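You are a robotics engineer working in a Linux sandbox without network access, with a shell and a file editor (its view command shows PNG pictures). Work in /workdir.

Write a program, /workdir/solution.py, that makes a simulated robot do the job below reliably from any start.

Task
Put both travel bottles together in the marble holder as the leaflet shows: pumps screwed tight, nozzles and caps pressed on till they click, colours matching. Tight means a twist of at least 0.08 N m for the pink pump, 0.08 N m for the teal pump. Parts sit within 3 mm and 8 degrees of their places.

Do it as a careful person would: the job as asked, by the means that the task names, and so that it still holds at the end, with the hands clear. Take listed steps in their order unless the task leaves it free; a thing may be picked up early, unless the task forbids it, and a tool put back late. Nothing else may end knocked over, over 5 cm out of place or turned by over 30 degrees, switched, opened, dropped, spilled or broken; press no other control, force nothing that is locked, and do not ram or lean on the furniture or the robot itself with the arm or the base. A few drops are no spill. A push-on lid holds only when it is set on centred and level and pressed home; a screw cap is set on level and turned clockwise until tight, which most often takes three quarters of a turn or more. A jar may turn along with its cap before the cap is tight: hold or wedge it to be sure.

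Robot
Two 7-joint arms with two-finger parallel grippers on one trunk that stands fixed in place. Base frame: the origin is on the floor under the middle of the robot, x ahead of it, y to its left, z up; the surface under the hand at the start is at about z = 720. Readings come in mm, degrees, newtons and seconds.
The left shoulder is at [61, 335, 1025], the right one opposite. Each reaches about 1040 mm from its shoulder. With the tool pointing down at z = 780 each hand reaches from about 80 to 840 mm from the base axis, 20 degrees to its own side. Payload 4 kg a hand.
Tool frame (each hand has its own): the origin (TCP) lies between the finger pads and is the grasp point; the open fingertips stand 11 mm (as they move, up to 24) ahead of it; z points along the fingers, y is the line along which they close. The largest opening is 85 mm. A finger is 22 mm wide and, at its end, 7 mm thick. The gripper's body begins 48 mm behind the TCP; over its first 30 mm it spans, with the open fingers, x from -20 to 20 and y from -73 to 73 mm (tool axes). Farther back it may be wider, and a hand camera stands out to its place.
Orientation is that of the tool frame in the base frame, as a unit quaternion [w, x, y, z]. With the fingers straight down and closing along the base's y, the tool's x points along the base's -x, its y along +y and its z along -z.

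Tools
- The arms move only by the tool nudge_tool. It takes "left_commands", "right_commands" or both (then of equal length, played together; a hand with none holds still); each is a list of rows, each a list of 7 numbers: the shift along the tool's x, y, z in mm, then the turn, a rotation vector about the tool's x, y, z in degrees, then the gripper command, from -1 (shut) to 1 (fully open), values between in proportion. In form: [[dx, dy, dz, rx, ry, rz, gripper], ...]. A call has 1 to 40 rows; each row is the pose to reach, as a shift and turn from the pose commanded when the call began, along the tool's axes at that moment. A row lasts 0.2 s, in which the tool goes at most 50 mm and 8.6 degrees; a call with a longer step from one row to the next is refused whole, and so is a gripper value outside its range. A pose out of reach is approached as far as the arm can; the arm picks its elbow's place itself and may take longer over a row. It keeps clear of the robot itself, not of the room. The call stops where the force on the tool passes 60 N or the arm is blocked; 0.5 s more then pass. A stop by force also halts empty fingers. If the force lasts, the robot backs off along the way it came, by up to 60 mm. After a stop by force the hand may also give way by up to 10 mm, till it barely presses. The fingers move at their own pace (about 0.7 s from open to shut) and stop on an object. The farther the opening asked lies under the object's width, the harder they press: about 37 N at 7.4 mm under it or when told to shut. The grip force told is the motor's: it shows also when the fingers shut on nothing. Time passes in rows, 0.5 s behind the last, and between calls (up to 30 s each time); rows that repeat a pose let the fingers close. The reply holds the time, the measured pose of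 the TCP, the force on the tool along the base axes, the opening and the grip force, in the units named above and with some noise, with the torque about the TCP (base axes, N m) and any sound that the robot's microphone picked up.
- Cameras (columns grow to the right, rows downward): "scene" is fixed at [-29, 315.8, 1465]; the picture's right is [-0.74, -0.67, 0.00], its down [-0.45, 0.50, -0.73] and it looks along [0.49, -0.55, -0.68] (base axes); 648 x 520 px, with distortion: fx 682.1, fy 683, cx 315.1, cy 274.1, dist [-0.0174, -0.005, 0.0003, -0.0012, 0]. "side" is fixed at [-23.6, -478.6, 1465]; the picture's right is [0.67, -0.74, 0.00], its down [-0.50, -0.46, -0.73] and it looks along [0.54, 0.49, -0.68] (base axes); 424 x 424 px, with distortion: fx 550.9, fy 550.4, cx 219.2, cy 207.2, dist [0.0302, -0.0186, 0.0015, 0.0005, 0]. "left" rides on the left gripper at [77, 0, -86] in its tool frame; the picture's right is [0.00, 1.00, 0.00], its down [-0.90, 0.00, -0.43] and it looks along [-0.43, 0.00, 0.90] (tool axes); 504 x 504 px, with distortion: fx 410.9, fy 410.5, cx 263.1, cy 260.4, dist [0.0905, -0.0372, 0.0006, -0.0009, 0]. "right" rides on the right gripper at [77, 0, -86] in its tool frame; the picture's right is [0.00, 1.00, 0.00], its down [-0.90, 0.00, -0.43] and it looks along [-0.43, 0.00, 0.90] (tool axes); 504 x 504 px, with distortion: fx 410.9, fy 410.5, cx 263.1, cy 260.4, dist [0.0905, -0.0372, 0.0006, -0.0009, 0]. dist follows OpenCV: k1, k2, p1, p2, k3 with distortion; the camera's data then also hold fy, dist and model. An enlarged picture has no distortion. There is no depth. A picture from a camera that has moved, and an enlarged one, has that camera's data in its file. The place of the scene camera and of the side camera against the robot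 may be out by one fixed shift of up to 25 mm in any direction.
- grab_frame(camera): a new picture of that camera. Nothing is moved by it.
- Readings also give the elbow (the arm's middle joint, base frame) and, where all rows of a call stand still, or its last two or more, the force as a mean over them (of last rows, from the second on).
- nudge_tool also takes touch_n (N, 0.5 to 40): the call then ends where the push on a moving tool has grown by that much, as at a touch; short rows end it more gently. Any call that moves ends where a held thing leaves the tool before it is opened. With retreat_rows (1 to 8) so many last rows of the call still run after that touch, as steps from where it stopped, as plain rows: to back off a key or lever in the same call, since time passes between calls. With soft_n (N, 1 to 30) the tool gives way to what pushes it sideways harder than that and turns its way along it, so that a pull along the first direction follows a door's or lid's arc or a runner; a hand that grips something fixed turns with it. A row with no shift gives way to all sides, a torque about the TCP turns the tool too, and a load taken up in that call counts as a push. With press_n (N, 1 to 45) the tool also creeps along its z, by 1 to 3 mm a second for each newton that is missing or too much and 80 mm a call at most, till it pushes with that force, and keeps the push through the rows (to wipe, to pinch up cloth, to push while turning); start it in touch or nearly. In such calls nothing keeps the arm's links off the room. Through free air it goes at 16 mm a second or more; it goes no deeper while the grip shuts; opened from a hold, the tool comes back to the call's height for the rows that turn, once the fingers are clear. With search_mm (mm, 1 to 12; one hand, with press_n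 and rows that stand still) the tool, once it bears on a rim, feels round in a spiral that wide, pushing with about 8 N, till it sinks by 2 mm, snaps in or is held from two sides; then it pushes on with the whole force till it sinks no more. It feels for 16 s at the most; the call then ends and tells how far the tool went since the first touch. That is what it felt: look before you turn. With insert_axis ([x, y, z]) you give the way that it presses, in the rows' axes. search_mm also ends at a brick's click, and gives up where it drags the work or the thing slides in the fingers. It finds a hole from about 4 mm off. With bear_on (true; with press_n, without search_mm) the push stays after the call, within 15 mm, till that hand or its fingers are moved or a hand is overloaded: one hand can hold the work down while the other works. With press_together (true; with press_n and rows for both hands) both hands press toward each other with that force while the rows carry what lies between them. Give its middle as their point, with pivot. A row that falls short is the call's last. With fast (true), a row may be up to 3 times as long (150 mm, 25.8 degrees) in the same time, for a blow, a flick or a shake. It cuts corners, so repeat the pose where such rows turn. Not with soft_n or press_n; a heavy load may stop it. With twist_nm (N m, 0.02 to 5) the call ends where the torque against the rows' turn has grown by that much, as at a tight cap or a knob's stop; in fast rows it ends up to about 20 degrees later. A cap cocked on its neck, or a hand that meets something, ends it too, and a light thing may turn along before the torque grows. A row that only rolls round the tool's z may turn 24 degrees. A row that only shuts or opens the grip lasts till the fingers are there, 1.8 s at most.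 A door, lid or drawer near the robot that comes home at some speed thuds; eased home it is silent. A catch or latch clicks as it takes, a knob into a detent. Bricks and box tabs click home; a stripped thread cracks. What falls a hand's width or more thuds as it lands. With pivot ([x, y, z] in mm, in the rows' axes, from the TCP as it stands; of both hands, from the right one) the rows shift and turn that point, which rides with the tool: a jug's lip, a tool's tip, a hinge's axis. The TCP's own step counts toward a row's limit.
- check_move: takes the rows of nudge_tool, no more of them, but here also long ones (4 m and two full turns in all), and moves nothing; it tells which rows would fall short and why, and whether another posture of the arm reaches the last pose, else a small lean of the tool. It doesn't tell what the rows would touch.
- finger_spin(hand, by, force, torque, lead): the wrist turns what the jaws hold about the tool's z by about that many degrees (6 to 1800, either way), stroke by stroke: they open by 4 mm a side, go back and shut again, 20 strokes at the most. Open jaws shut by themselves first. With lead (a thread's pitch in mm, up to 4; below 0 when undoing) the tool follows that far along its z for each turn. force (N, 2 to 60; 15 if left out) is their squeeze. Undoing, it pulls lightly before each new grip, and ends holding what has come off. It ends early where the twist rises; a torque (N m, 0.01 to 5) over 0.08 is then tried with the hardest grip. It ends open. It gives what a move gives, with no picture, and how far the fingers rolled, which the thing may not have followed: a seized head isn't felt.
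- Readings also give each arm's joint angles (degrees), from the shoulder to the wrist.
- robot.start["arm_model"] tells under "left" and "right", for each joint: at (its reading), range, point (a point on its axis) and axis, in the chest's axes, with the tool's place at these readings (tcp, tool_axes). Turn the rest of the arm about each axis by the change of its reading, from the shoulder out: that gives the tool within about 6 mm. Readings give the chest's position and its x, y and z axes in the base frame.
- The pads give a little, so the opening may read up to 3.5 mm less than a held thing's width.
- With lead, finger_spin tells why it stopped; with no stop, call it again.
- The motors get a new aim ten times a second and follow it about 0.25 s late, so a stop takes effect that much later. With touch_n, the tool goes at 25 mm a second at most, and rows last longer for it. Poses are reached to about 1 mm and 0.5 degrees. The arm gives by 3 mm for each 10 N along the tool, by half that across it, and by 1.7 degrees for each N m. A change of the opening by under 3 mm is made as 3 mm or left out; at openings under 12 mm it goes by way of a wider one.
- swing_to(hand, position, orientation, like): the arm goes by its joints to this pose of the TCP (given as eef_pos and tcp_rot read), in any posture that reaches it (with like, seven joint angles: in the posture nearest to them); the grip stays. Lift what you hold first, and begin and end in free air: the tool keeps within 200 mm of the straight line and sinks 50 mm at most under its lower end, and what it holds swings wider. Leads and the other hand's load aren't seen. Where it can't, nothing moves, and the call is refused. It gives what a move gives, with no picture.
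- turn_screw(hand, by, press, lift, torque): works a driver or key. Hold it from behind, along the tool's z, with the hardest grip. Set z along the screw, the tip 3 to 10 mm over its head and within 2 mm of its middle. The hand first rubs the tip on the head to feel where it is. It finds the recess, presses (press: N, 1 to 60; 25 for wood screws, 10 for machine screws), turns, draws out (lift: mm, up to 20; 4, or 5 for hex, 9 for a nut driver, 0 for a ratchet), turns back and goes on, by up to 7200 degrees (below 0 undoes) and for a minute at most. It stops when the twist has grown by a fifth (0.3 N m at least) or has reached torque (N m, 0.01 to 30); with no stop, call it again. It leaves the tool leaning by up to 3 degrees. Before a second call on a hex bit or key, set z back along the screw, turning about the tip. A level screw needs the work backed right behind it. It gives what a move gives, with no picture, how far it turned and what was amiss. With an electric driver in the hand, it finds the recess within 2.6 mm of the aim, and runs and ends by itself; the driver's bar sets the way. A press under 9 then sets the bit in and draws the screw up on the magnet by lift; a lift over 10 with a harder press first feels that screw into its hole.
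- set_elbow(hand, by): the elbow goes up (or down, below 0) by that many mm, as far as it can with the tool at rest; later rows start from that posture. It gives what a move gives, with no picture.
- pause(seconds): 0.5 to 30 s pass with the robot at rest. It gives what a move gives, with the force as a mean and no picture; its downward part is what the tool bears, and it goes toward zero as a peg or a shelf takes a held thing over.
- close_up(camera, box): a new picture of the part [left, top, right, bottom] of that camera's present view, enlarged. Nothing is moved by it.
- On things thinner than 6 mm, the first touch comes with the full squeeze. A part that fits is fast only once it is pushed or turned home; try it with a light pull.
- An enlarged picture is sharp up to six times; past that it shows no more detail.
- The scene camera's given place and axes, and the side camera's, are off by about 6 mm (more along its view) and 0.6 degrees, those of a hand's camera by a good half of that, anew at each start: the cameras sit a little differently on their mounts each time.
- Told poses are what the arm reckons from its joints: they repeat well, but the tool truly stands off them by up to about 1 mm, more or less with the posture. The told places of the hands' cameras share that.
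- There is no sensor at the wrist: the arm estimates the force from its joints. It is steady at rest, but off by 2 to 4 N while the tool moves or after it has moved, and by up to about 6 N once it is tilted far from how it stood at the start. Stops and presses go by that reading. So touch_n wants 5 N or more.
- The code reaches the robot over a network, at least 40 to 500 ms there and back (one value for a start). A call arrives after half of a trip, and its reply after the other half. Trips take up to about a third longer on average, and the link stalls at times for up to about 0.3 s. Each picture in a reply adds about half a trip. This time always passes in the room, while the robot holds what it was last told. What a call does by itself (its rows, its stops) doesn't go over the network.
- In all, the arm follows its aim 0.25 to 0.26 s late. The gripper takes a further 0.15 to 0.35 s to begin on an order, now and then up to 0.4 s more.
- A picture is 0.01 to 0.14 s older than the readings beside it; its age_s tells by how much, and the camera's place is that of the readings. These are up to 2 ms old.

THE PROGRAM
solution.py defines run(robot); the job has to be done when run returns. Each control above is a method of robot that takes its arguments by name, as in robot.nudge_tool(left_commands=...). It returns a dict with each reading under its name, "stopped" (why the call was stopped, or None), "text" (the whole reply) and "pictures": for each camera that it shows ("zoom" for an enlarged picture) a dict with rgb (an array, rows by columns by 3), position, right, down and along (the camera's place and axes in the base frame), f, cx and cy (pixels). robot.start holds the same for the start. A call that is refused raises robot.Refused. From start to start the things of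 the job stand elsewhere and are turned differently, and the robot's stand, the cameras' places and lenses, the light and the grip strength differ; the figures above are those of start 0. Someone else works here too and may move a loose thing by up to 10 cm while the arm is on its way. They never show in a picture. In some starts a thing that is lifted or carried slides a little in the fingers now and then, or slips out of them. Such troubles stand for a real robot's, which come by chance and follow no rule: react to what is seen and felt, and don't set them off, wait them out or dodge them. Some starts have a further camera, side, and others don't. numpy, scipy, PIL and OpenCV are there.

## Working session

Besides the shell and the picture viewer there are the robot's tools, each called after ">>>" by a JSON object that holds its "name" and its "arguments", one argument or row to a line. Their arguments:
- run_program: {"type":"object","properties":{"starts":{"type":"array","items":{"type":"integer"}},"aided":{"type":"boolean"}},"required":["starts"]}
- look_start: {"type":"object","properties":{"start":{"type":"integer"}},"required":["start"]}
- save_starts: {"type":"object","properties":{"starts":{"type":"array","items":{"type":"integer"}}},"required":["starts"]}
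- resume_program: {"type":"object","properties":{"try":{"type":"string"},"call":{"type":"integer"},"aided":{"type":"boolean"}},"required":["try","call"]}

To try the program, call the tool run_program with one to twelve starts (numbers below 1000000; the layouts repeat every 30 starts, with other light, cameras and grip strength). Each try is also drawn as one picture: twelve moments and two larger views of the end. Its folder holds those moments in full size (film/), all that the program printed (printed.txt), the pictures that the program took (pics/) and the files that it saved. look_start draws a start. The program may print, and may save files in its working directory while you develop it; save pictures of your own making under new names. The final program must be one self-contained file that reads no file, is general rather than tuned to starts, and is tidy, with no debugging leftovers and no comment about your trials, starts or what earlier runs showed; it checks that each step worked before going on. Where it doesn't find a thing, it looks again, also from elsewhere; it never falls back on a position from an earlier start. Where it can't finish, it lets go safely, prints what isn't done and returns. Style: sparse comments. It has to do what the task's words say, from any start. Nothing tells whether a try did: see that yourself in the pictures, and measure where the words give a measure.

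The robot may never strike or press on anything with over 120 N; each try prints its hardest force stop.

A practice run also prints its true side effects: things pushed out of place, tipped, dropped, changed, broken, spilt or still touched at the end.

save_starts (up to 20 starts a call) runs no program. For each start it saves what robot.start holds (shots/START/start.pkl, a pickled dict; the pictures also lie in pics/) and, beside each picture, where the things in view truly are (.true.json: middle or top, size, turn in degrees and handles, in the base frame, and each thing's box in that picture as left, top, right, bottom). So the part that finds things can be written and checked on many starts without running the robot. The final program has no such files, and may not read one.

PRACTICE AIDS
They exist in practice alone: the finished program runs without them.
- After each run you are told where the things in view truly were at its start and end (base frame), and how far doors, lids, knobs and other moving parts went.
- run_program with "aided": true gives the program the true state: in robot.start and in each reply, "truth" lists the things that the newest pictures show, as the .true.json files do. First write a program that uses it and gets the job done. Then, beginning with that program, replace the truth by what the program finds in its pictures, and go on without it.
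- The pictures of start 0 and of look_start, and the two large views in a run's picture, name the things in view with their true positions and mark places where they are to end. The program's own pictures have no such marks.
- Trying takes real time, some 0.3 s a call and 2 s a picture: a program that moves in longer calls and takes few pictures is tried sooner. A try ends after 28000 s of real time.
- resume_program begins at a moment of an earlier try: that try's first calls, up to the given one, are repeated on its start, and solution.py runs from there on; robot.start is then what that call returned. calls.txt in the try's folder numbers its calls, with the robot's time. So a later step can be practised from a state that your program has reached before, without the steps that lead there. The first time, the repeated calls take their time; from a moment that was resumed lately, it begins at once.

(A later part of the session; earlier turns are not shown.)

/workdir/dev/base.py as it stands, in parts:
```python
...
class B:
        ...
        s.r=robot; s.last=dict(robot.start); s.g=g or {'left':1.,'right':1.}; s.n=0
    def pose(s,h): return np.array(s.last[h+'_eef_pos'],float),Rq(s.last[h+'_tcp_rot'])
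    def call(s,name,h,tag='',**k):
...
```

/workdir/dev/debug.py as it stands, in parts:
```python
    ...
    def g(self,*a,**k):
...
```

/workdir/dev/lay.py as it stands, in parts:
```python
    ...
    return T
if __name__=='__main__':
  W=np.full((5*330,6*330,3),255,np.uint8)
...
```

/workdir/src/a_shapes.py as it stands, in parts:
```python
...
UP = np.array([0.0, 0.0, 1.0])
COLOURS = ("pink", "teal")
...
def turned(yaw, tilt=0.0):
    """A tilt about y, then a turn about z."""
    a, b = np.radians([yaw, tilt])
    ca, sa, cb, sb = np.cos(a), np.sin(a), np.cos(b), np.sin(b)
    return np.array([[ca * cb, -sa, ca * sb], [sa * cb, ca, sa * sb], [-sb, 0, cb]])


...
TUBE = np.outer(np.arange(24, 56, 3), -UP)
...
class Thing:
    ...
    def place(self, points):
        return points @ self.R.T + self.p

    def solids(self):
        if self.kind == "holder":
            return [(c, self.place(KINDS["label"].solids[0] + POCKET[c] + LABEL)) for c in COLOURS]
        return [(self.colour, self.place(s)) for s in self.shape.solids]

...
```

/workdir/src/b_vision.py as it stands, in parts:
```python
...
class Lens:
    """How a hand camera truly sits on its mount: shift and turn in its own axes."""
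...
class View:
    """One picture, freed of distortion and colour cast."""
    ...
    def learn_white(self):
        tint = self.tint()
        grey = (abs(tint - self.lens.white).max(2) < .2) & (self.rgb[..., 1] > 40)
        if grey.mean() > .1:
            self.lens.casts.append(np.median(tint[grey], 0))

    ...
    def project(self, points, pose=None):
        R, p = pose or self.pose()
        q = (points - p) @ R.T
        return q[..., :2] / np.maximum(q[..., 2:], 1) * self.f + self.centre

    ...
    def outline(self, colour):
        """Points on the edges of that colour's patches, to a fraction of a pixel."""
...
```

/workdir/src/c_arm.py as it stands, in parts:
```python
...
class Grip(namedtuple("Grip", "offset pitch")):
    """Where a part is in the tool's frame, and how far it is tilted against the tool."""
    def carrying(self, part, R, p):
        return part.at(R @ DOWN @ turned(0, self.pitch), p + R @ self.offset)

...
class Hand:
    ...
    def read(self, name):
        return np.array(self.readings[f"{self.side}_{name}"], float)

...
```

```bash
    return Grip(np.array([x, 0, fingertip(width(part)) - bite]), pitch)


class Job:
    def __init__(self, robot):
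        self.hands = [Hand(robot, "left"), Hand(robot, "right")]
        self.things, self.placed, self.done, self.footprint = {}, set(), set(), []
        self.clutter = self.fixed = None

    @property
    def holder(self):
        return self.things["marble", "holder"]

    def stack(self, colour):
        return [self.things[colour, kind] for kind in PARTS if (colour, kind) in self.placed]

    def use(self, hand):
        for other in self.hands:
            if other is not hand:
                other.park()
        if not hand.lens.calibrated and self.things:
            self.calibrate(hand)

    # ------------------------------------------------------------ looking

    def survey(self):
        views, pairs = [], []
        self.things = {key: t for key, t in self.things.items() if key in self.placed}
        for hand in self.hands:
            for other in self.hands:
                if other is not hand:
                    other.park()
            ys = [210, 120, 30] if hand.side == "left" else [-360, -270, -180, -90]
            for x, tilt in ((380, 15), (530, 22), (680, 28)):
                row = []
                for y in ys:
                    pose = Pose(np.array([x, y, TABLE + 400]), 180, tilt)
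                    hand.travel(pose.moved(-pose.R @ CAMERA))
                    row.append(hand.look())
                    row[-1].learn_white()
                views += row
                pairs += zip(row, row[1:])
                ys.reverse()
        self.clutter = Clutter(pairs)
        self.update(views, 7)
        if not self.things:
            raise Trouble("nothing of the job is in sight")
        self.clutter.forget(self.things.values())
        self.fixed = self.clutter.surface()
        self.footprint += [t.p[:2] for t in self.things.values()]

    def update(self, views, tolerance):
        """Takes over the places of the things that these views show; gives their keys."""
        stacks = [t.p[:2] for t in map(self.things.get, self.placed)]
        found = find(views, tolerance, lambda p: self.clutter.in_front(p) and
                     all(norm(p[:2] - s) > 21 for s in stacks))
        found = {key: t for key, t in found.items() if key not in self.placed and not self.is_held(key)}
        for key, thing in found.items():
            if key[1] == "holder" and key in self.things:
                self.shift_holder(self.holder, thing.yaw - self.holder.yaw, thing.p - self.holder.p)
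            else:
                self.things[key] = thing
        return set(found)

    def is_held(self, key):
        return any(h.part is not None and (h.part.colour, h.part.kind) == key for h in self.hands)

    def shift_holder(self, first, turn, shift):
        """Sets the holder, with all that is in it, to a turn and shift from a pose."""
        R, p = turned(turn) @ first.R, first.p + shift
        change, origin = R @ self.holder.R.T, self.holder.p
        for thing in [self.holder] + self.stack("pink") + self.stack("teal"):
            thing.R, thing.p = change @ thing.R, p + change @ (thing.p - origin)

    def viewpoint(self, hand, point, yaw, angle, height=0):
        """The easiest pose from which the hand sees a point, tilted outward if it lies far."""
        points = self.obstacles(point, ())
        poses = [Pose(UP * (hand.cruise(tilt) + height), yaw, tilt).sighting(point, angle) for tilt in (0, 20, 35)]
        return next((p for p in poses if hand.ease(p) > 3 and clearance(p, OPEN, points) > 10), None)

    def look_round(self, hand, point, count, height, tolerance=4):
        """Looks at a place from several sides and takes over what is there."""
        azimuth, views = bearing(point - hand.shoulder), []
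        turns = np.linspace(60, 300, count)
        for turn in turns if hand.pose.yaw < azimuth + 180 else turns[::-1]:
            pose = self.viewpoint(hand, point, azimuth + turn, 16, height)
            if pose:
                hand.travel(pose)
                views.append(hand.look())
        return views, self.update(views, tolerance)

    def calibrate(self, hand):
        """Finds the camera's true mounting from views of the parts with the wrist turned all round."""
        parts = [t for t in self.things.values() if t.kind in PARTS]
        middle = hand.shoulder + unit(np.mean([t.p for t in parts], 0) - hand.shoulder) * 560
        hand.set_opening(OPEN)
        for part in sorted(parts, key=lambda t: norm(t.p - middle) + 60 * (t.kind != "bottle"))[:3]:
            views, found = self.look_round(hand, part.p, 6, 40, 9)
            things = [self.things[key] for key in found if key[1] != "rest"]
            things = sorted((t for t in things if sum(v.shows(t.p, 30) for v in views) > 3),
                            key=lambda t: norm(t.p - part.p))[:4]
            if things:
                settle(views, things, hand.lens, (10, 5, 2.5, 1.2, .7))
                if max(np.median([agreement([v], t) for v in views]) for t in things) > .7:
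                    hand.lens.calibrated = True
                    return
            hand.lens.error = np.zeros(6)
        raise Trouble(f"the {hand.side} camera could not be calibrated")

    def search(self, key, near=None):
        """Finds a thing that isn't where it was: first near that place, then all over the table."""
        if near is not None:
            hand = min(self.hands, key=lambda h: (not h.lens.calibrated) * 150 + norm(near - h.shoulder))
            self.use(hand)
            hand.set_opening(OPEN)
            if key in self.look_round(hand, near, 4, 110)[1]:
                return
        known = dict(self.things)
        self.survey()
        found = key in self.things
        self.things = {**known, **self.things}
        if not found:
            raise Trouble(f"the {' '.join(key)} is not in sight")

    def recheck(self, hand, part, size):
        """Refines a loose thing's place from where the hand is; tells whether it is still there."""
        view = hand.look(part.p, size)
        trial = part.at(part.R, part.p)
        settle([view], [trial], gates=(8, 4, 2, 1, .7))
        if agreement([view], trial) < .55:
            return False
        part.R, part.p = trial.R, trial.p
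        near = [t for key, t in self.things.items() if t is not part and key not in self.placed
                and t.kind != "holder" and view.shows(t.p, 0)]
        for thing in near if size > 100 else ():
            trial = thing.at(thing.R, thing.p)
            settle([view], [trial])
            if agreement([view], trial, within=1.2) > .4:
                thing.R, thing.p = trial.R, trial.p
        return True

    def check_holder(self, views, colour):
        """Refines the holder's place and that of one bottle in it; tells whether they are still there."""
        first, stack = self.holder.at(self.holder.R, self.holder.p), self.stack(colour)
        seated = [t for c in COLOURS for t in self.stack(c) if (t.colour, t.kind) in self.done]
        fit(views, [self.holder] + seated, [10, 10, 10],
            lambda x: self.shift_holder(first, x[2], [x[0], x[1], 0]), (14, 7, 3, 1.5, .8))
        if stack:
            start = [(t.R, t.p) for t in stack]

            def change(x):
                for thing, (R, p) in zip(stack, start):
                    thing.R, thing.p = turned(x[2]) @ R, p + [x[0], x[1], 0]

            fit(views, stack, [2, 2, 3], change, (2.5, 1.2, .7))
        seen = agreement(views, stack[0], stack[1:]) if stack else agreement(views, self.holder)
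        if seen < .4:
            self.shift_holder(first, 0, 0)
        return seen >= .4

    def check_grip(self, hand, view):
        """Measures how the part sits in the fingers."""
        (R, p), first = hand.measured(), hand.grip
        held = first.carrying(hand.part, R, p)

        def change(x):
            hand.grip = Grip(first.offset + x[:3], first.pitch + x[3])
            now = hand.grip.carrying(held, R, p)
            held.R, held.p = now.R, now.p

        for spreads, gates in (([1.5, .5, 1, 2], (4, 2, 1, .6)), ([8, .5, 8, 15], (16, 8, 4, 2, 1, .6))):
            fit([view], [held], spreads, change, gates)
            if agreement([view], held, within=.5) > .6:
                return
        hand.grip = first
        raise Trouble(f"the {held} is not in the fingers as it should be")

    def inspect(self, hand, part):
        """Looks at the newest part in the holder; measures its height and lean."""
        hand.set_opening(OPEN)
        key, stack = (part.colour, part.kind), self.stack(part.colour)
        top, points = np.r_[part.p[:2], TABLE + 75], self.obstacles(part.p, ())
        options = []
        for yaw in YAWS:
            pose = Pose(UP * hand.cruise(0), yaw, 0.0).sighting(top, 40)
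            poses = [pose.moved(pose.R[:, 1] * side) for side in (-35, 35)]
            options.append((min(hand.ease(*poses), 3 * min(clearance(p, OPEN, points) for p in poses) - 30)
                            - abs(wrap(yaw - self.holder.yaw + 90, 180)) / 6
                            - abs(hand.wind(pose).yaw - hand.pose.yaw) / 25, yaw, poses))
        views = []
        for pose in max(options)[2]:
            hand.travel(pose)
            views.append(hand.look(top - UP * 12, 130))
        self.placed.discard(key)
        holder_seen = self.check_holder(views, part.colour)
        self.placed.add(key)
        if not holder_seen:
            self.find_holder(hand)
            raise Trouble("the holder has moved")
        base = self.seat(part, 0)
        R = stack[0].R if part is not stack[0] else part.R
        results = []
        for z in {RESTS_AT[part.kind], SEATED[part.kind]}:
            def change(x):
                part.R, part.p = spin(x[3:]) @ R, base + UP * z + x[:3]

            fit(views, stack, [1.5, 1.5, 4, 4, 4, 3 if part is stack[0] else .01], change)
            results.append((np.mean([agreement([v], part, stack[:-1], .6) for v in views]), z, part.R, part.p))
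        seen, _, part.R, part.p = max(results)
        if seen < .5:
            self.placed.discard(key)
            self.search(key, part.p * [1, 1, 0] + UP * TABLE)
            raise Trouble(f"the {part} was not in its place")
        return norm((part.p - base)[:2])

    def find_holder(self, hand):
        key = "marble", "holder"
        if key not in self.look_round(hand, self.holder.p, 5, 110)[1]:
            raise Trouble("the holder is not in sight")

    # ------------------------------------------------------------ planning

    def obstacles(self, near, ignore):
        points = np.vstack([self.fixed] + [t.place(t.shape.skin) for key, t in self.things.items()
                                           if t not in ignore and not self.is_held(key)])
        return points[norm((points - near)[:, :2]) < 330]

    def seat(self, part, z):
        below = self.things[part.colour, "bottle"].p if part.kind != "bottle" else self.holder.place(POCKET[part.colour])
        return np.r_[below[:2], z]

    def grasps(self, part, hand, ignore=()):
        points, found = self.obstacles(part.p, (part, *ignore)), []
        if part.lying:
            ways = [(part.yaw, tilt, 90 - tilt) for tilt in (45, 35, 55, 20, 0, -20)]
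            ways += [(part.yaw + 180, tilt, -90 - tilt) for tilt in (0, 20, 35, -20)]
        else:
            step = {"bottle": 90, "rest": 180}.get(part.kind, 15)
            ways = [(part.yaw + turn, tilt, -tilt) for turn in range(0, 360, step) for tilt in (0, 20, 35)]
        for yaw, tilt, pitch in ways:
            grip = grip_on(part, tilt, pitch)
            pose = grip.placing(part.p, yaw, tilt + pitch)
            ease = hand.ease(pose, pose.at_height(hand.cruise(tilt, part, grip)))
            for spare in (14, 8) if ease > 0 else ():
                room = clearance(pose, width(part) + spare, points)
                if room > 1:
                    cost = abs(tilt - 45) / 2 if part.lying else abs(tilt) * 1.5
                    cost += (14 - spare) + abs(hand.wind(pose).yaw - hand.pose.yaw) / 40
                    found.append(Grasp(ease + 4 * min(room, 10) - cost, hand, pose, width(part) + spare, grip))
        return sorted(found, key=lambda g: -g.score)

    def seat_poses(self, hand, part, grip):
        """The ways in which a part held like this can be set in its place, as (score, yaw, hover)."""
        if abs(grip.pitch) > 62:
            return []
        point = self.seat(part, RESTS_AT[part.kind])
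        points, found = self.obstacles(point, (part, *self.stack(part.colour))), []
        for yaw in self.holder.yaw + np.arange(0, 360, 90 if part.kind == "bottle" else 15):
            pose = grip.placing(point, yaw)
            target = self.holder.p if part.kind == "bottle" else self.seat(part, TABLE + 66)
            hover = pose.at_height(hand.cruise(pose.tilt, part, grip)).sighting(target, 11)
            ease = hand.ease(pose, hover, pose.at_height(hover.p[2]))
            if ease > 0:
                room = min(clearance(p, width(part) + 14, points) for p in (pose, hover))
                if room > 4:
                    turn = abs(hand.wind(pose).yaw - hand.pose.yaw)
                    found.append((ease + 2 * min(room, 15) - turn / 30, yaw, hover))
        return sorted(found, key=lambda s: -s[0])

    def can_work(self, hand, part):
        point = self.seat(part, TABLE + 150)
        return hand.ease(Pose(point, bearing(point - hand.shoulder) + 180, 0.0)) > 8

    def direct_grasp(self, part, hands=None):
        """The best grasp from which the part can go straight to its place."""
        options = []
        for hand in hands or self.hands:
            seats = {}
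            for grasp in self.grasps(part, hand) if self.can_work(hand, part) else ():
                if part.lying and grasp.grip.pitch < 0:
                    continue
                if grasp.grip.pitch not in seats:
                    seats[grasp.grip.pitch] = self.seat_poses(hand, part, grasp.grip)
                if seats[grasp.grip.pitch]:
                    idle = 10 * (norm(hand.pose.p - hand.home) < 10) + 20 * (not hand.lens.calibrated)
                    options.append(grasp._replace(score=grasp.score + seats[grasp.grip.pitch][0][0] - idle))
        return max(options, key=lambda g: g.score, default=None)

    def loose_grasp(self, part, hands=None, ignore=()):
        options = [g for hand in hands or self.hands for g in self.grasps(part, hand, ignore)[:1]]
        return max(options, key=lambda g: g.score - 20 * (not g.hand.lens.calibrated), default=None)

    def free_place(self, hand, part, grip, tilt, onward=True):
        """A pose for putting a part down in the open, from where it can go on to its place."""
        points = self.obstacles(self.holder.p, (part,))
        hull = cv2.convexHull(np.float32(self.footprint))
        grid = np.mgrid[200:850:15, -400:400:15].reshape(2, -1).T.astype(float)
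        inside = np.array([cv2.pointPolygonTest(hull, tuple(q), True) for q in grid])
        everything = np.vstack([self.fixed] + [t.place(t.shape.skin) for t in self.things.values() if t is not part])
        around = cKDTree(everything[:, :2])
        room = around.query(grid)[0]
        merit = np.minimum(room, 65) + np.minimum(inside, 40) - norm(grid - (hand.pose.p + self.holder.p)[:2] / 2) / 8
        merit[(inside < -5) | (room < 30)] = -np.inf
        z = TABLE + (part.shape.radius if abs(tilt) == 90 else part.shape.foot)
        best, tried = None, []
        for i in np.argsort(-merit):
            if merit[i] == -np.inf or len(tried) > 40 or best and len(tried) > 5:
                break
            if any(norm(grid[i] - q) < 35 for q in tried):
                continue
            tried.append(grid[i])
            points = self.obstacles(np.r_[grid[i], z], (part,))
            onward_score = {}
            for yaw in range(0, 360, 30):
                there, pose = part.at(turned(yaw, tilt), [*grid[i], z]), grip.placing(np.r_[grid[i], z], yaw, tilt)
                ease = hand.ease(pose, pose.at_height(hand.cruise(pose.tilt)))
                if (ease < 3 or clearance(pose, width(part) + 14, points) < 6
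                        or around.query(there.place(part.shape.skin)[::5, :2])[0].min() < 10):
                    continue
                way = yaw if there.lying else yaw % 90 * (part.kind == "bottle")
                if way not in onward_score:
                    grasp = self.direct_grasp(there) if onward else None
                    onward_score[way] = grasp.score if grasp else -200 * onward
                score = ease / 2 + merit[i] + onward_score[way] - abs(hand.wind(pose).yaw - hand.pose.yaw) / 30
                if onward_score[way] > -200 and (not best or score > best[0]):
                    best = score, pose
        if not best and onward:
            return self.free_place(hand, part, grip, tilt, False)
        if not best:
            raise Trouble(f"there is no free place for the {part}")
        return best[1]

    # ------------------------------------------------------------ handling

    def pick(self, part, grasp, choose):
        """Goes for a loose thing, looking again on the way, and takes hold of it."""
        hand, key = grasp.hand, (part.colour, part.kind)
        for height, size in ((None, 170), (40, 75)):
            if height:
                hand.set_opening(max(grasp.opening, 45))
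            above = grasp.pose.at_height(hand.cruise(grasp.pose.tilt))
            if not height or abs(hand.wind(above).yaw - hand.pose.yaw) > 10 or above.tilt != hand.pose.tilt:
                hand.travel(above if height else above.sighting(part.p, 20))
            if height:
                hand.set_opening(grasp.opening)
                if hand.lower(hand.wind(grasp.pose.moved(-grasp.pose.R[:, 2] * 0 + UP * height)), 8) > 3:
                    raise Trouble(f"something is in the way above the {part}")
            if not self.recheck(hand, part, size + 60 * (part.kind in ("bottle", "pump", "rest"))):
                hand.rise()
                self.search(key, part.p)
                raise Trouble(f"the {part} has moved")
            if height:
                yaw = grasp.pose.yaw
                if part.lying or part.kind in ("bottle", "rest"):
                    yaw += wrap(part.yaw - yaw, 90)
                pose = grasp.grip.placing(part.p, yaw, grasp.pose.tilt + grasp.grip.pitch)
            else:
                grasp = choose([hand])
                if not grasp:
                    raise Trouble(f"the {part} can't be taken as planned")
        pose = hand.wind(pose)
        hand.move(pose.moved(UP * 35))
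        if hand.lower(pose, 8) > 2.5:
            raise Trouble(f"the fingers met something at the {part}")
        hand.set_opening(width(part) - 4.5)
        if abs(hand.read("grip_width") - width(part) + .5) > 2.2:
            raise Trouble(f"the fingers missed the {part}")
        R, p = hand.measured()
        hand.part, hand.grip = part, grasp.grip._replace(offset=(part.p - p) @ R * [1, 0, 1])

    def release(self, hand):
        part = hand.part
        there = hand.grip.carrying(part, *hand.measured())
        part.R, part.p = there.R, there.p
        hand.part = hand.grip = None
        hand.set_opening(width(part) + 10)
        hand.move(hand.pose.moved(UP * 25), 12)
        hand.rise()

    def put_down(self, hand, onward=True):
        part, grip = hand.part, hand.grip
        tilt = 90 * np.round((grip.pitch + hand.pose.tilt) / 90)
        if part.kind == "pump" and tilt == 0:
            tilt = 90
        pose = self.free_place(hand, part, grip, tilt, onward)
        hand.travel(pose.at_height(hand.cruise(pose.tilt)))
        pose = hand.wind(pose)
        hand.move(pose.moved(UP * 35), 25)
        hand.lower(pose.moved(-UP * 1), 6)
        self.release(hand)
        part.R = turned(pose.yaw, tilt)
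        part.p[2] = TABLE + (part.shape.radius if part.lying else part.shape.foot)

    def make_room(self, part):
        """Moves aside what keeps the fingers from a part."""
        others = [t for key, t in self.things.items() if t is not part and key not in self.placed
                  and t.kind != "holder" and norm(t.p - part.p) < 130]
        blockers = [t for t in others if self.loose_grasp(part, ignore=[t])] or others
        for thing in sorted(blockers, key=lambda t: norm(t.p - part.p)):
            grasp = self.loose_grasp(thing)
            if not grasp:
                continue
            self.use(grasp.hand)
            self.pick(thing, grasp, lambda hands: self.loose_grasp(thing, hands))
            if thing.kind == "rest":
                return self.slide_rest(grasp.hand, part)
            return self.put_down(grasp.hand)
        raise Trouble(f"there is no way to take the {part}")

    def slide_rest(self, hand, part):
        rest = hand.part
        skin_ = rest.place(rest.shape.skin)[:, :2]
        others = cKDTree(self.obstacles(rest.p, (rest,))[:, :2])
        blocked = cKDTree(part.place(part.shape.solids[0])[:, :2])
        shifts = [turned(yaw)[:, 0] * far for yaw in YAWS for far in (22, 32)]

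        def merit(shift):
            scrape = min(others.query(skin_ + shift[:2] * s)[0].min() for s in (.5, 1))
            return min(blocked.query(skin_ + shift[:2])[0].min(), 30) + 5 * min(scrape, 5) - norm(shift) / 4

        shift = max(shifts, key=merit)
        hand.move(hand.pose.moved(UP * 2), 5)
        hand.move(hand.pose.moved(shift), 5)
        hand.lower(hand.pose.moved(-UP * 3), 6)
        self.release(hand)
        rest.R, rest.p[2] = turned(rest.yaw), TABLE + rest.shape.foot

    def fetch(self, key):
        """Takes a part so that it can go to its place, by way of a free spot if it must."""
        for _ in range(5):
            if key not in self.things:
                self.search(key)
            part = self.things[key]
            direct = self.direct_grasp(part)
            grasp = direct or self.loose_grasp(part)
            if not grasp:
                self.make_room(part)
            elif not grasp.hand.lens.calibrated:
                self.use(grasp.hand)
            else:
                self.use(grasp.hand)
                choose = self.direct_grasp if direct else self.loose_grasp
                self.pick(part, grasp, lambda hands: choose(part, hands))
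                if direct:
                    return grasp.hand
                self.put_down(grasp.hand)
        raise Trouble(f"the {' '.join(key)} could not be brought within reach")

    def set_on(self, hand):
        """Lines the held part up with its place and lowers it till it rests there."""
        part = hand.part
        for _ in range(4):
            ways = self.seat_poses(hand, part, hand.grip)
            if not ways:
                raise Trouble(f"the {part} can't be set on as it is held")
            _, yaw, hover = ways[0]
            hand.travel(hover)
            view = hand.look()
            self.check_grip(hand, view)
            if not self.check_holder([view], part.colour):
                self.find_holder(hand)
                continue
            if part.kind == "bottle":
                yaw += wrap(self.holder.yaw - yaw, 90)
            above, pose = [hand.wind(hand.grip.placing(self.seat(part, z), yaw))
                           for z in (FIRST_CONTACT[part.kind] + 6, RESTS_AT[part.kind])]
            if abs(pose.tilt - hover.tilt) > 6 or norm((pose.p - hover.p)[:2]) > 110:
                continue
            hand.move(pose.at_height(max(above.p[2], min(hover.p[2], above.p[2] + 30))), 20)
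            hand.move(above, 20)
            hand.lower(pose.moved(-UP * 2.5), 7)
            miss = hand.read("eef_pos") - pose.p
            if miss[2] < 3 and (part.kind != "nozzle" or norm(miss[:2]) < 1.3):
                return
            hand.rise()
        raise Trouble(f"the {part} would not go into its place")

    def push_home(self, hand):
        """Presses harder and harder till a click is heard."""
        hand.heard = ""
        for force in (22, 33, 45):
            hand.press(force)
            if hand.heard:
                return True
        return False

    def hold_on_top(self, hand, part, bite):
        """Grips the part on a bottle from straight above."""
        points = self.obstacles(part.p, self.stack(part.colour))
        poses = [Pose(part.p + UP * (fingertip(width(part)) - bite), yaw, 0.0) for yaw in YAWS]
        pose = hand.wind(max(poses, key=lambda p: hand.ease(p) + clearance(p, width(part) + 14, points)
                             - abs(hand.wind(p).yaw - hand.pose.yaw) / 30))
        hand.travel(pose.at_height(hand.cruise(0)))
        hand.set_opening(width(part) + 14)
        if hand.lower(pose, 7) > 2.5:
            raise Trouble(f"the fingers met something at the {part}")

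    def screw(self, hand, pump):
        self.hold_on_top(hand, pump, 3.5)
        for _ in range(3):
            reply = hand.call("finger_spin", hand=hand.side, by=720, force=15, torque=.15, lead=3)
            hand.reckon()
            if reply.get("stopped") or hand.pose.p[2] < SEATED["pump"] + 16.5:
                break
        hand.opening = width(pump) + 10
        hand.rise()

    def tighten(self, hand, pump):
        """A last twist with the holder pressed to the table; tells whether the pump resisted."""
        self.hold_on_top(hand, pump, 3.5)
        hand.set_opening(0)
        hand.heard = ""
        reply = hand.send([[0] * 6] * 3 + [[0, 0, 0, 0, 0, 2 * i] for i in range(1, 26)], press_n=12, twist_nm=.22)
        hand.reckon()
        hand.set_opening(width(pump) + 12)
        hand.rise()
        return "as much as was asked" in str(reply.get("stopped")) or "twist" in str(reply.get("stopped"))

    def press_from_above(self, hand, part):
        points = self.obstacles(part.p, self.stack(part.colour))
        poses = [Pose(part.p + UP * (part.shape.foot + fingertip(0)), yaw, 0.0) for yaw in YAWS]
        pose = hand.wind(max(poses, key=lambda p: hand.ease(p) + clearance(p, 0, points)
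                             - abs(hand.wind(p).yaw - hand.pose.yaw) / 30))
        hand.travel(pose.at_height(hand.cruise(0)))
        hand.set_opening(0)
        hand.lower(pose.moved(-UP * 3), 6)
        clicked = self.push_home(hand)
        hand.rise()
        return clicked

    def mount(self, key):
        colour, kind = key
        clicked = False
        if key not in self.placed:
            hand = self.fetch(key)
            self.set_on(hand)
            if kind in ("nozzle", "cap") and abs(hand.pose.tilt) < 8:
                hand.set_opening(0)
                clicked = self.push_home(hand)
            self.placed.add(key)
            self.release(hand)
        part = self.things[key]
        hand = min(self.hands, key=lambda h: (not self.can_work(h, part), norm(h.pose.p - h.home) < 10))
        self.use(hand)
        tight = False
        for _ in range(5):
            off = self.inspect(hand, part)
            high = part.p[2] - SEATED[kind]
            if part.lean > 9 or off > 3.5 or high > RESTS_AT[kind] - SEATED[kind] + 3:
                self.take_off(hand, part)
                raise Trouble(f"the {part} sat askew")
            if kind == "bottle" or high < 1.5 and (clicked or tight):
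                part.R, part.p = turned(part.yaw), (part.p * [1, 1, 0] + UP * SEATED[kind] if kind == "bottle"
                                                    else self.seat(part, SEATED[kind]))
                self.done.add(key)
                return
            if kind != "pump":
                clicked = self.press_from_above(hand, part) or high < 1
            elif high > 1.2:
                self.screw(hand, part)
            else:
                tight = self.tighten(hand, part)
        raise Trouble(f"the {part} would not go home")

    def take_off(self, hand, part):
        self.hold_on_top(hand, part, BITE[part.kind])
        hand.set_opening(width(part) - 4.5)
        if hand.read("grip_width") > width(part) - 3:
            self.placed.discard((part.colour, part.kind))
            R, p = hand.measured()
            hand.part, hand.grip = part, Grip((part.p - p) @ R * [1, 0, 1], 0.0)
            hand.rise()

    def recover(self):
        """Leaves the hands empty and above everything."""
        for hand in self.hands:
            if hand.part and hand.read("grip_width") > width(hand.part) - 3:
                try:
                    self.put_down(hand, False)
                except Trouble:
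                    pass
            part, hand.part, hand.grip = hand.part, None, None
            if hand.pose.p[2] < hand.cruise(hand.pose.tilt) - 3:
                hand.set_opening(max(hand.opening, float(hand.read("grip_width")) + 8))
            hand.rise()
            if part:
                self.search((part.colour, part.kind), np.r_[hand.pose.p[:2], TABLE])

    def attempt(self, step, *arguments, tries=5):
        for _ in range(tries):
            try:
                step(*arguments)
                return True
            except Trouble as trouble:
                print(f"Retrying: {trouble}")
                try:
                    self.recover()
                except Trouble as trouble:
                    print(f"Retrying: {trouble}")
        return False

    def begin(self):
        self.survey()
        if ("marble", "holder") not in self.things:
            raise Trouble("the holder is not in sight")

    def run(self):
        steps = [(colour, kind) for kind in PARTS for colour in COLOURS]
        if self.attempt(self.begin, tries=3):
            given_up = set()
            for key in steps:
                if key[0] not in given_up and not self.attempt(self.mount, key):
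                    given_up.add(key[0])
        for hand in self.hands:
            self.attempt(hand.park, tries=2)
        left = [" ".join(key) for key in steps if key not in self.done]
        print("Not done: " + ", ".join(left) if left else "Both bottles are put together.")


def run(robot):
    Job(robot).run()
EOF
cat > dev/debug.py <<'EOF'


# ======== dev only
import pickle, functools, time, sys
_log=open('log.txt','w'); _rec=open('rec.pkl','wb'); _depth=[0]; _n=[0]; _truth={}
def L(*a):
    print(' '*_depth[0]+' '.join(str(x) for x in a),file=_log,flush=True)
def F(x):
    if isinstance(x,Thing): return f'<{x} {np.round(x.p,1).tolist()} y{x.yaw:.0f} l{x.lean:.1f}>'
    if isinstance(x,Hand): return x.side
    if isinstance(x,Pose): return f'P({np.round(x.p,1).tolist()},{x.yaw:.0f},{x.tilt:.0f})'
    if isinstance(x,Grip): return f'Grip({np.round(x.offset,1).tolist()},{x.pitch:.1f})'
    if isinstance(x,Grasp): return f'G({x.score:.0f},{x.hand.side},{F(x.pose)},{x.opening:.0f})'
    if isinstance(x,View): return 'V'
    if isinstance(x,np.ndarray): return str(np.round(x,1).tolist())
    if isinstance(x,(float,np.floating)): return f'{x:.2f}'
    if isinstance(x,(list,tuple,set)): return '['+','.join(F(y) for y in x)+']'
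    if callable(x): return ''
    return str(x)
def _wrap(cls,name,after=None):
    f=getattr(cls,name)
    @functools.wraps(f)
    def g(self,*a,**k):
        L(f'{name}',*[F(x) for x in a]); _depth[0]+=1
        try:
            r=f(self,*a,**k)
            ex=after(self,*a) if after else ''
            if r is not None or ex: L('->',F(r) if r is not None else '',ex)
            return r
        except Trouble as t:
            if not getattr(t,'seen',0): L('!!',t); t.seen=1
            raise
        finally: _depth[0]-=1
    setattr(cls,name,g)
for _name,_after in dict(survey=lambda s:' '.join(F(t) for t in s.things.values()),search=None,pick=lambda s,p,g,c:F(g.hand.grip),put_down=None,make_room=None,slide_rest=None,set_on=None,push_home=None,screw=None,tighten=None,press_from_above=None,mount=None,take_off=None,recover=None,find_holder=None,update=None,
    calibrate=lambda s,h:F(h.lens.error[:3])+str(np.round(h.lens.error[3:],2)),recheck=lambda s,h,p,z:F(p),check_holder=lambda s,v,c:F(s.holder)+F(s.stack(c)[:1]),
    check_grip=lambda s,h,v:F(h.grip),inspect=lambda s,h,p:F(p)).items():
    if hasattr(Job,_name): _wrap(Job,_name,_after)
_agree=agreement
def agreement(views,thing,*a,**k):
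    r=_agree(views,thing,*a,**k); _pend.append(f'{thing.colour[0]}{thing.kind[:3]}:{r:.2f}'); return r
_pend=[]
_L=L
def L(*a):
    if _pend: a=a+('| agree',*_pend); _pend.clear()
    _L(*a)
class _Robot:
    def __init__(s,r): s.r=r; s.start=r.start; s.Refused=r.Refused; s.dump('start',{},r.start)
    def dump(s,name,k,r):
        pickle.dump((name,k,{a:b for a,b in r.items() if a!='text'}),_rec); _rec.flush()
    def __getattr__(s,name):
        def f(**k):
            r=getattr(s.r,name)(**k); _n[0]+=1; s.dump(name,k,r)
            h=k.get('hand') or k.get('camera') or ('left' if 'left_commands' in k else 'right')
            ex={a:str(b)[:110] for a,b in r.items() if b is not None and not a.startswith(('left_','right_','chest','text','truth','pictures','right joints','left joints','stopped in')) and a!='t'}
            o={a:b for a,b in k.items() if 'commands' not in a and a not in('hand','camera')}
            if name in('grab_frame','close_up'): _L(f'. #{_n[0]} pic')
            else: _L(f'. #{_n[0]}',name if name!='nudge_tool' else '',h[0],o or '',r.get('t'),r.get(h+'_eef_pos'),'F',r.get(h+'_force'),'Mz',r.get(h+'_moment')[2],'w',r.get(h+'_grip_width'),'J',[round(x) for x in r.get(h+'_joint angles')],ex or '')
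            return r
        return f
def run(robot):
    t=time.time(); job=Job(_Robot(robot)); job.run(); L('end',f'{time.time()-t:.0f}s')
EOF
cat > build.sh <<'EOF'
#!/bin/bash
cd /workdir; cat src/a_shapes.py src/b_vision.py src/c_arm.py src/d_job.py > solution.py
[ "$1" = final ] || cat dev/debug.py >> solution.py
python -c "import ast;ast.parse(open('/workdir/solution.py').read())" && wc -l solution.py
EOF
chmod +x build.sh; ./build.sh; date
```

```text
1444 solution.py
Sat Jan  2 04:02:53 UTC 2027
```

>>> {"name": "run_program", "arguments": {
  "starts": [3]
}}

```text
start 3: the program ran to its end; ended at 930 s after 515 calls; force stops 0; side effects: none; picture: runs/015_start3/film.png
truly, at the start (base frame, mm): marble bottle holder middle [493.0, 129.0, 734.0], turned 178.0 degrees; pink travel bottle middle [419.0, 25.0, 755.0], turned -21.0 degrees; teal travel bottle middle [606.0, -78.0, 755.0], turned -27.0 degrees; pink pump middle [371.0, 70.0, 734.0], turned -63.0 degrees; pink nozzle middle [527.0, -193.0, 727.0], turned -68.0 degrees; pink bottle cap middle [400.0, 222.0, 733.0], turned -135.0 degrees; teal pump middle [329.0, -115.0, 734.0], turned -119.0 degrees; teal nozzle middle [580.0, -20.0, 727.0], turned 69.0 degrees; teal bottle cap middle [342.0, 173.0, 733.0], turned 101.0 degrees; opal globe middle [506.0, -247.0, 741.0], turned -180.0 degrees; opal globe middle [579.0, -247.0, 741.0], turned -180.0 degrees; opal globe middle [433.0, -247.0, 741.0], turned -180.0 degrees; vanity mirror middle [508.0, -415.0, 738.0], turned -90.0 degrees; pump rest middle [518.0, -90.0, 749.0], turned -90.0 degrees; leaflet middle [767.0, -415.0, 853.0], turned -90.0 degrees; leaflet middle [777.0, 48.0, 853.0], turned -88.0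 degrees
truly, at the end (base frame, mm): marble bottle holder middle [493.0, 129.0, 734.0], turned 178.0 degrees; pink travel bottle middle [428.0, 120.0, 764.0], turned -150.0 degrees; teal travel bottle middle [491.0, 56.0, 746.0], turned 129.0 degrees; pink pump middle [386.0, 34.0, 733.0], turned 30.0 degrees; pink nozzle middle [527.0, -193.0, 727.0], turned -68.0 degrees; pink bottle cap middle [481.0, 4.0, 733.0], turned -156.0 degrees; teal pump middle [329.0, -115.0, 734.0], turned -119.0 degrees; teal nozzle middle [580.0, -20.0, 727.0], turned 69.0 degrees; teal bottle cap middle [337.0, 194.0, 733.0], turned 89.0 degrees; led module middle [348.0, -488.0, 735.0], turned -180.0 degrees; led module middle [348.0, -441.0, 735.0], turned -180.0 degrees; led module middle [348.0, -394.0, 735.0], turned -180.0 degrees; led module middle [348.0, -347.0, 735.0], turned -180.0 degrees; led module middle [348.0, -300.0, 735.0], turned -180.0 degrees; vanity mirror middle [508.0, -415.0, 738.0], turned -90.0 degrees; opal globe middle [433.0, -247.0, 741.0], turned -180.0 degrees
Retrying: the pink bottle would not go into its place
Retrying: the pink bottle has moved
Retrying: the pink bottle has moved
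Retrying: the pink bottle could not be brought within reach
Retrying: the pink bottle could not be brought within reach
Retrying: the teal bottle would not go into its place
Retrying: the teal bottle has moved
Retrying: the teal bottle has moved
Retrying: the teal bottle has moved
Retrying: the teal bottle has moved
Not done: pink bottle, teal bottle, pink pump, teal pump, pink nozzle, teal nozzle, pink cap, teal cap
```

```bash
cd /workdir; grep -v " pic$" runs/015_start3/log.txt | sed -n '27,95p' | cut -c1-260
```

```text
 update [V,V,V,V,V,V,V,V,V,V,V,V,V,V,V,V,V,V,V,V,V] 7
  -> [[marble,holder],[teal,bottle],[teal,pump],[pink,bottle],[teal,cap],[pink,pump],[teal,nozzle],[pink,cap],[wood,rest],[pink,nozzle]] 
 ->  <marble holder [493.5, 122.8, 747.2] y178 l0.0> <teal pump [326.5, -130.0, 733.4] y-120 l90.0> <pink nozzle [532.4, -193.6, 727.5] y0 l0.0> <teal cap [341.4, 166.8, 733.2] y0 l0.0> <pink cap [400.2, 215.8, 733.3] y0 l0.0> <pink pump [379.4, 48.2, 733.5] y
mount [pink,bottle]
 calibrate right
  . #47  r  69.5 [417.7, 26.5, 904.6] F [-2.4, 0.7, 0.2] Mz 0.04 w 85.2 J [-100, -54, -104, 85, -53, 82, -77] 
  . #48 set_elbow r {'by': 150} 72.5 [416.8, 26.4, 905.0] F [-0.6, 0.7, -1.0] Mz 0.03 w 85.2 J [-133, -34, -172, 87, -5, 60, -113] {'right hand out of reach, approached as far as the arm can': 'row 1'}
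  . #50  r  75.3 [412.3, 22.4, 905.2] F [-0.6, 0.3, 0.5] Mz -0.05 w 85.2 J [-122, -35, -154, 87, -17, 62, -56] 
  . #52  r  78.2 [412.2, 16.4, 905.8] F [-2.4, -0.1, 1.4] Mz 0.1 w 85.2 J [-120, -35, -150, 88, -19, 62, -6] 
  . #54  r  81.0 [416.1, 12.7, 905.2] F [0.3, 1.3, -0.5] Mz -0.02 w 85.2 J [-120, -35, -150, 88, -19, 61, 43] 
  . #56  r  83.9 [422.6, 12.9, 905.7] F [-1.0, 1.5, 0.4] Mz -0.01 w 85.2 J [-121, -36, -151, 88, -19, 62, 92] 
  . #58  r  86.7 [425.9, 17.4, 906.1] F [-1.2, 0.8, -0.4] Mz 0.05 w 85.2 J [-122, -36, -151, 86, -19, 63, 139] 
  update [V,V,V,V,V,V] 9
   -> [[teal,cap],[teal,pump],[wood,rest],[pink,bottle],[pink,pump]] 
  ->  [-0.2, 4.0, 2.4][ 0.12  0.18 -0.47] | agree pbot:0.83 pbot:0.78 pbot:0.69 pbot:0.82 pbot:0.78 pbot:0.88 ppum:0.73 ppum:0.68 ppum:0.74 ppum:1.00 ppum:1.00 ppum:1.00
 pick <pink bottle [419.8, 25.7, 749.0] y68 l0.0> G(115,right,P([419.8, 25.7, 782.3],338,0),48) 
  . #60  r  88.6 [423.0, 25.1, 866.0] F [-1.5, 0.9, 2.1] Mz 0.02 w 85.2 J [-120, -40, -150, 88, -22, 58, 135] 
  recheck right <pink bottle [419.8, 25.7, 749.0] y68 l0.0> 230
   -> True <pink bottle [419.5, 25.8, 749.0] y68 l0.0> | agree pbot:0.90 pnoz:0.00 ppum:1.00 wres:0.68 tbot:0.33 tnoz:1.00
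  . #62  r  90.2 [423.2, 24.8, 865.8] F [-1.4, 0.4, 1.9] Mz 0.01 w 48.4 J [-120, -40, -150, 88, -22, 58, 135] 
  . #63  r {'touch_n': 8} 93.5 [419.6, 25.7, 822.3] F [-1.1, 0.6, 0.5] Mz 0.13 w 48.4 J [-121, -43, -152, 91, -24, 52, 136] 
  recheck right <pink bottle [419.5, 25.8, 749.0] y68 l0.0> 135
   -> True <pink bottle [419.9, 25.9, 749.0] y68 l0.0> | agree pbot:0.90 ppum:0.82
  . #65  r  94.6 [419.7, 25.7, 816.8] F [-1.6, 0.9, 1.0] Mz 0.1 w 48.4 J [-121, -44, -152, 92, -24, 51, 136] 
  . #66  r {'touch_n': 8} 97.4 [419.8, 26.0, 781.6] F [-1.7, -0.4, 0.8] Mz 0.05 w 48.4 J [-122, -47, -153, 93, -27, 47, 138] 
  . #67  r  98.9 [419.8, 26.1, 781.9] F [-1.8, -0.4, 1.1] Mz 0.04 w 33.2 J [-122, -47, -153, 93, -27, 47, 138] 
  ->  Grip([-0.1, -0.0, 32.9],0.0)
 set_on right
  . #68  r  101.3 [420.1, 25.8, 903.5] F [-2.8, 0.8, -0.6] Mz -0.06 w 33.2 J [-119, -37, -149, 86, -20, 63, 133] 
  . #69  r  103.6 [523.4, 121.8, 904.0] F [-1.1, -0.3, -1.1] Mz 0.01 w 33.2 J [-128, -55, -153, 47, -22, 82, 146] 
  check_grip right V
   ->  Grip([-1.3, 0.1, 34.9],0.7) | agree pbot:0.78
  check_holder [V] pink
   -> False <marble holder [493.5, 122.8, 747.2] y0 l0.0>[] | agree mhol:0.00
  find_holder right
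   . #71  r  105.9 [470.0, 129.1, 1016.1] F [-0.5, 0.5, 0.4] Mz 0.0 w 33.2 J [-124, -48, -150, 42, -22, 94, 130] 
   . #73  r  109.2 [486.7, 146.2, 1015.8] F [-1.7, 1.0, 0.5] Mz 0.01 w 33.2 J [-125, -53, -142, 32, -30, 100, 70] 
   . #75  r  112.6 [445.9, 73.0, 1018.1] F [-2.2, 0.8, 0.8] Mz -0.07 w 33.2 J [-101, -30, -124, 87, -36, 59, 31] 
   . #77  r  116.1 [517.0, 116.9, 1015.8] F [-1.2, -0.1, 0.8] Mz 0.03 w 33.2 J [-125, -57, -120, 31, -48, 105, -41] 
   . #79  r  119.3 [500.2, 99.1, 1016.3] F [-0.5, 0.8, -1.3] Mz -0.02 w 33.2 J [-119, -55, -112, 42, -51, 103, -95] 
   update [V,V,V,V,V] 4
    -> [[pink,pump],[pink,cap],[marble,holder],[teal,cap],[teal,nozzle]] 
  . #81  r  123.4 [467.2, 129.3, 906.0] F [-0.2, 1.2, 0.7] Mz 0.04 w 33.2 J [-113, -57, -125, 57, -44, 85, -23] 
  check_grip right V
   ->  Grip([-1.9, -0.0, 38.3],-0.8) | agree pbot:0.69
  check_holder [V] pink
   -> False <marble holder [494.1, 129.3, 747.2] y0 l0.0>[] | agree mhol:0.00
  find_holder right
   . #83  r  124.5 [465.9, 129.4, 910.1] F [-0.2, 0.3, -0.7] Mz -0.06 w 33.2 J [-113, -56, -125, 57, -44, 85, -23] 
   . #84  r  128.2 [501.5, 105.0, 1019.6] F [-1.6, -1.0, -1.3] Mz 0.01 w 33.2 J [-120, -55, -113, 40, -51, 103, -96] 
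   . #86  r  131.5 [519.5, 123.9, 1019.3] F [-0.8, 1.5, 0.9] Mz 0.08 w 33.2 J [-126, -58, -120, 26, -50, 107, -44] 
   . #88  r  134.9 [446.7, 78.4, 1021.7] F [-0.8, 1.8, -1.2] Mz -0.07 w 33.2 J [-101, -32, -122, 85, -37, 61, 31] 
   . #90  r  138.3 [486.7, 153.7, 1019.6] F [-1.5, 0.4, -0.6] Mz 0.03 w 33.2 J [-125, -55, -141, 27, -32, 103, 70] 
   . #92  r  141.6 [468.9, 134.8, 1019.4] F [-0.7, 0.5, -0.1] Mz 0.01 w 33.2 J [-123, -48, -147, 41, -24, 95, 131] 
   update [V,V,V,V,V] 4
    -> [[pink,cap],[pink,pump],[marble,holder],[teal,cap],[teal,nozzle]] 
  . #94  r  145.6 [494.0, 98.2, 909.1] F [-1.2, -0.4, 0.4] Mz 0.08 w 33.2 J [-119, -53, -134, 60, -36, 80, 68] 
  check_grip right V
   ->  Grip([-1.7, -0.0, 42.3],-0.6) | agree pbot:0.67
  check_holder [V] pink
   -> False <marble holder [494.2, 129.3, 747.2] y0 l0.0>[] | agree mhol:0.00
  find_holder right
   . #96  r  146.7 [494.0, 98.2, 914.0] F [-1.4, 0.0, -1.5] Mz -0.04 w 33.2 J [-119, -52, -134, 59, -36, 80, 68] 
   . #97  r  150.4 [468.1, 135.5, 1023.8] F [-1.8, 0.4, 0.0] Mz 0.03 w 33.2 J [-123, -49, -147, 39, -24, 97, 130] 
   . #99  r  153.7 [486.3, 155.0, 1023.4] F [-1.5, -0.3, -0.1] Mz 0.01 w 33.2 J [-125, -55, -140, 26, -33, 104, 69] 
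   . #101  r  157.1 [446.3, 78.5, 1025.2] F [-1.0, 0.6, 0.6] Mz 0.05 w 33.2 J [-101, -31, -122, 85, -37, 61, 30] 
   . #103  r  160.6 [520.3, 122.8, 1023.5] F [-1.0, 1.3, -0.3] Mz 0.07 w 33.2 J [-126, -58, -120, 26, -50, 107, -44] 
   . #105  r  163.8 [502.2, 103.3, 1023.6] F [-1.1, 0.7, 0.1] Mz -0.03 w 33.2 J [-120, -55, -113, 39, -51, 104, -96] 
   update [V,V,V,V,V] 4
```

```bash
cd /workdir; cat > dev/rec.py <<'EOF'
import sys,pickle,glob,re
exec(''.join(open(f'/workdir/src/{n}.py').read() for n in('a_shapes','b_vision','c_arm','d_job')))
def load(run):
    d=glob.glob(f'/workdir/runs/{run}')[0]; R=[]
    with open(d+'/rec.pkl','rb') as f:
        while True:
            try: R.append(pickle.load(f))
            except Exception: break
    return R,d
def lenses(R,d):
    L={'left':Lens(),'right':Lens()}; n=0
    for name,k,r in R:
        if name=='grab_frame' and n<21: n+=1; View(r['pictures'][k['camera']],L[k['camera']]).learn_white()
    side=None
    for line in open(d+'/log.txt'):
        m=re.match(r'\s*calibrate (\w+)',line)
        if m: side=m[1]
        m=re.match(r'\s*->  \[(.*?)\]\[(.*?)\]',line)
        if m and side: L[side].error=np.array([float(x) for x in (m[1].replace(',',' ')+' '+m[2]).split()]); side=None
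    return L
def view(R,L,i):
    name,k,r=R[i]; return View(r['pictures']['zoom' if name=='close_up' else k['camera']],L[k['camera']])
def tool(R,i):
    side=R[i][1]['camera']
    while side+'_eef_pos' not in R[i][2]: i-=1
    r=R[i][2]; w,x,y,z=r[side+'_tcp_rot']; return Rotation.from_quat([x,y,z,w]).as_matrix(),np.array(r[side+'_eef_pos'])
def draw(v,things=(),k=1,edges=True):
    im=cv2.resize((255*(v.rgb/max(160,np.percentile(v.rgb,99.5))).clip(0,1)**.8).astype(np.uint8),None,fx=k,fy=k,interpolation=cv2.INTER_CUBIC)
    for t in things:
        for c,S in t.solids():
            H=cv2.convexHull(v.project(S).astype(np.float32)); cv2.polylines(im,[(((H+.5)*k-.5)*16).astype(np.int32)],True,(255,255,0),1,cv2.LINE_AA,4)
        if t.kind=='pump':
            for q in v.project(t.place(TUBE)): cv2.circle(im,tuple(((q+.5)*k).astype(int)),1,(255,0,0),-1)
    if edges:
        for c in COLOURS:
            for q in ((v.outline(c)+.5)*k).astype(int)[::2]:
                if 0<=q.min() and q.max()<len(im): im[q[1],q[0]]=(0,0,255)
    return im
def sheet(ims,cols,name='a'):
    ims=list(ims)
    while len(ims)%cols: ims.append(ims[0]*0)
    cv2.imwrite(f'/workdir/dev/{name}.png',np.vstack([np.hstack(ims[i:i+cols]) for i in range(0,len(ims),cols)])[...,::-1])
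if __name__=='__main__':
    R,d=load(sys.argv[1]); L=lenses(R,d); ims=[]
    for i in sys.argv[2:]:
        im=draw(view(R,L,int(i)),edges=False); cv2.putText(im,i,(5,20),0,.6,(255,255,0),2); ims.append(im if len(sys.argv)<7 else cv2.resize(im,(378,378),interpolation=cv2.INTER_AREA))
    sheet(ims,min(4,len(ims)))
EOF
python - <<'EOF'
exec(open('/workdir/dev/rec.py').read().split("if __name__")[0])
R,d=load('015_start3'); L=lenses(R,d); ims=[]
for i,g in((70,([-1.3,.1,34.9],.7)),(82,([-1.9,0,38.3],-.8)),(95,([-1.7,0,42.3],-.6))):
    b=Grip(np.array(g[0]),g[1]).carrying(Thing('pink','bottle',np.eye(3),UP),*tool(R,i))
    ims.append(draw(view(R,L,i),[b,Thing('m','holder',turned(178),[494,129.3,747.2])],1.2))
sheet(ims,3)
EOF
tail -1 runs/015_start3/log.txt; grep -c " pic" runs/015_start3/log.txt
```

```text
end 1551s
177
```

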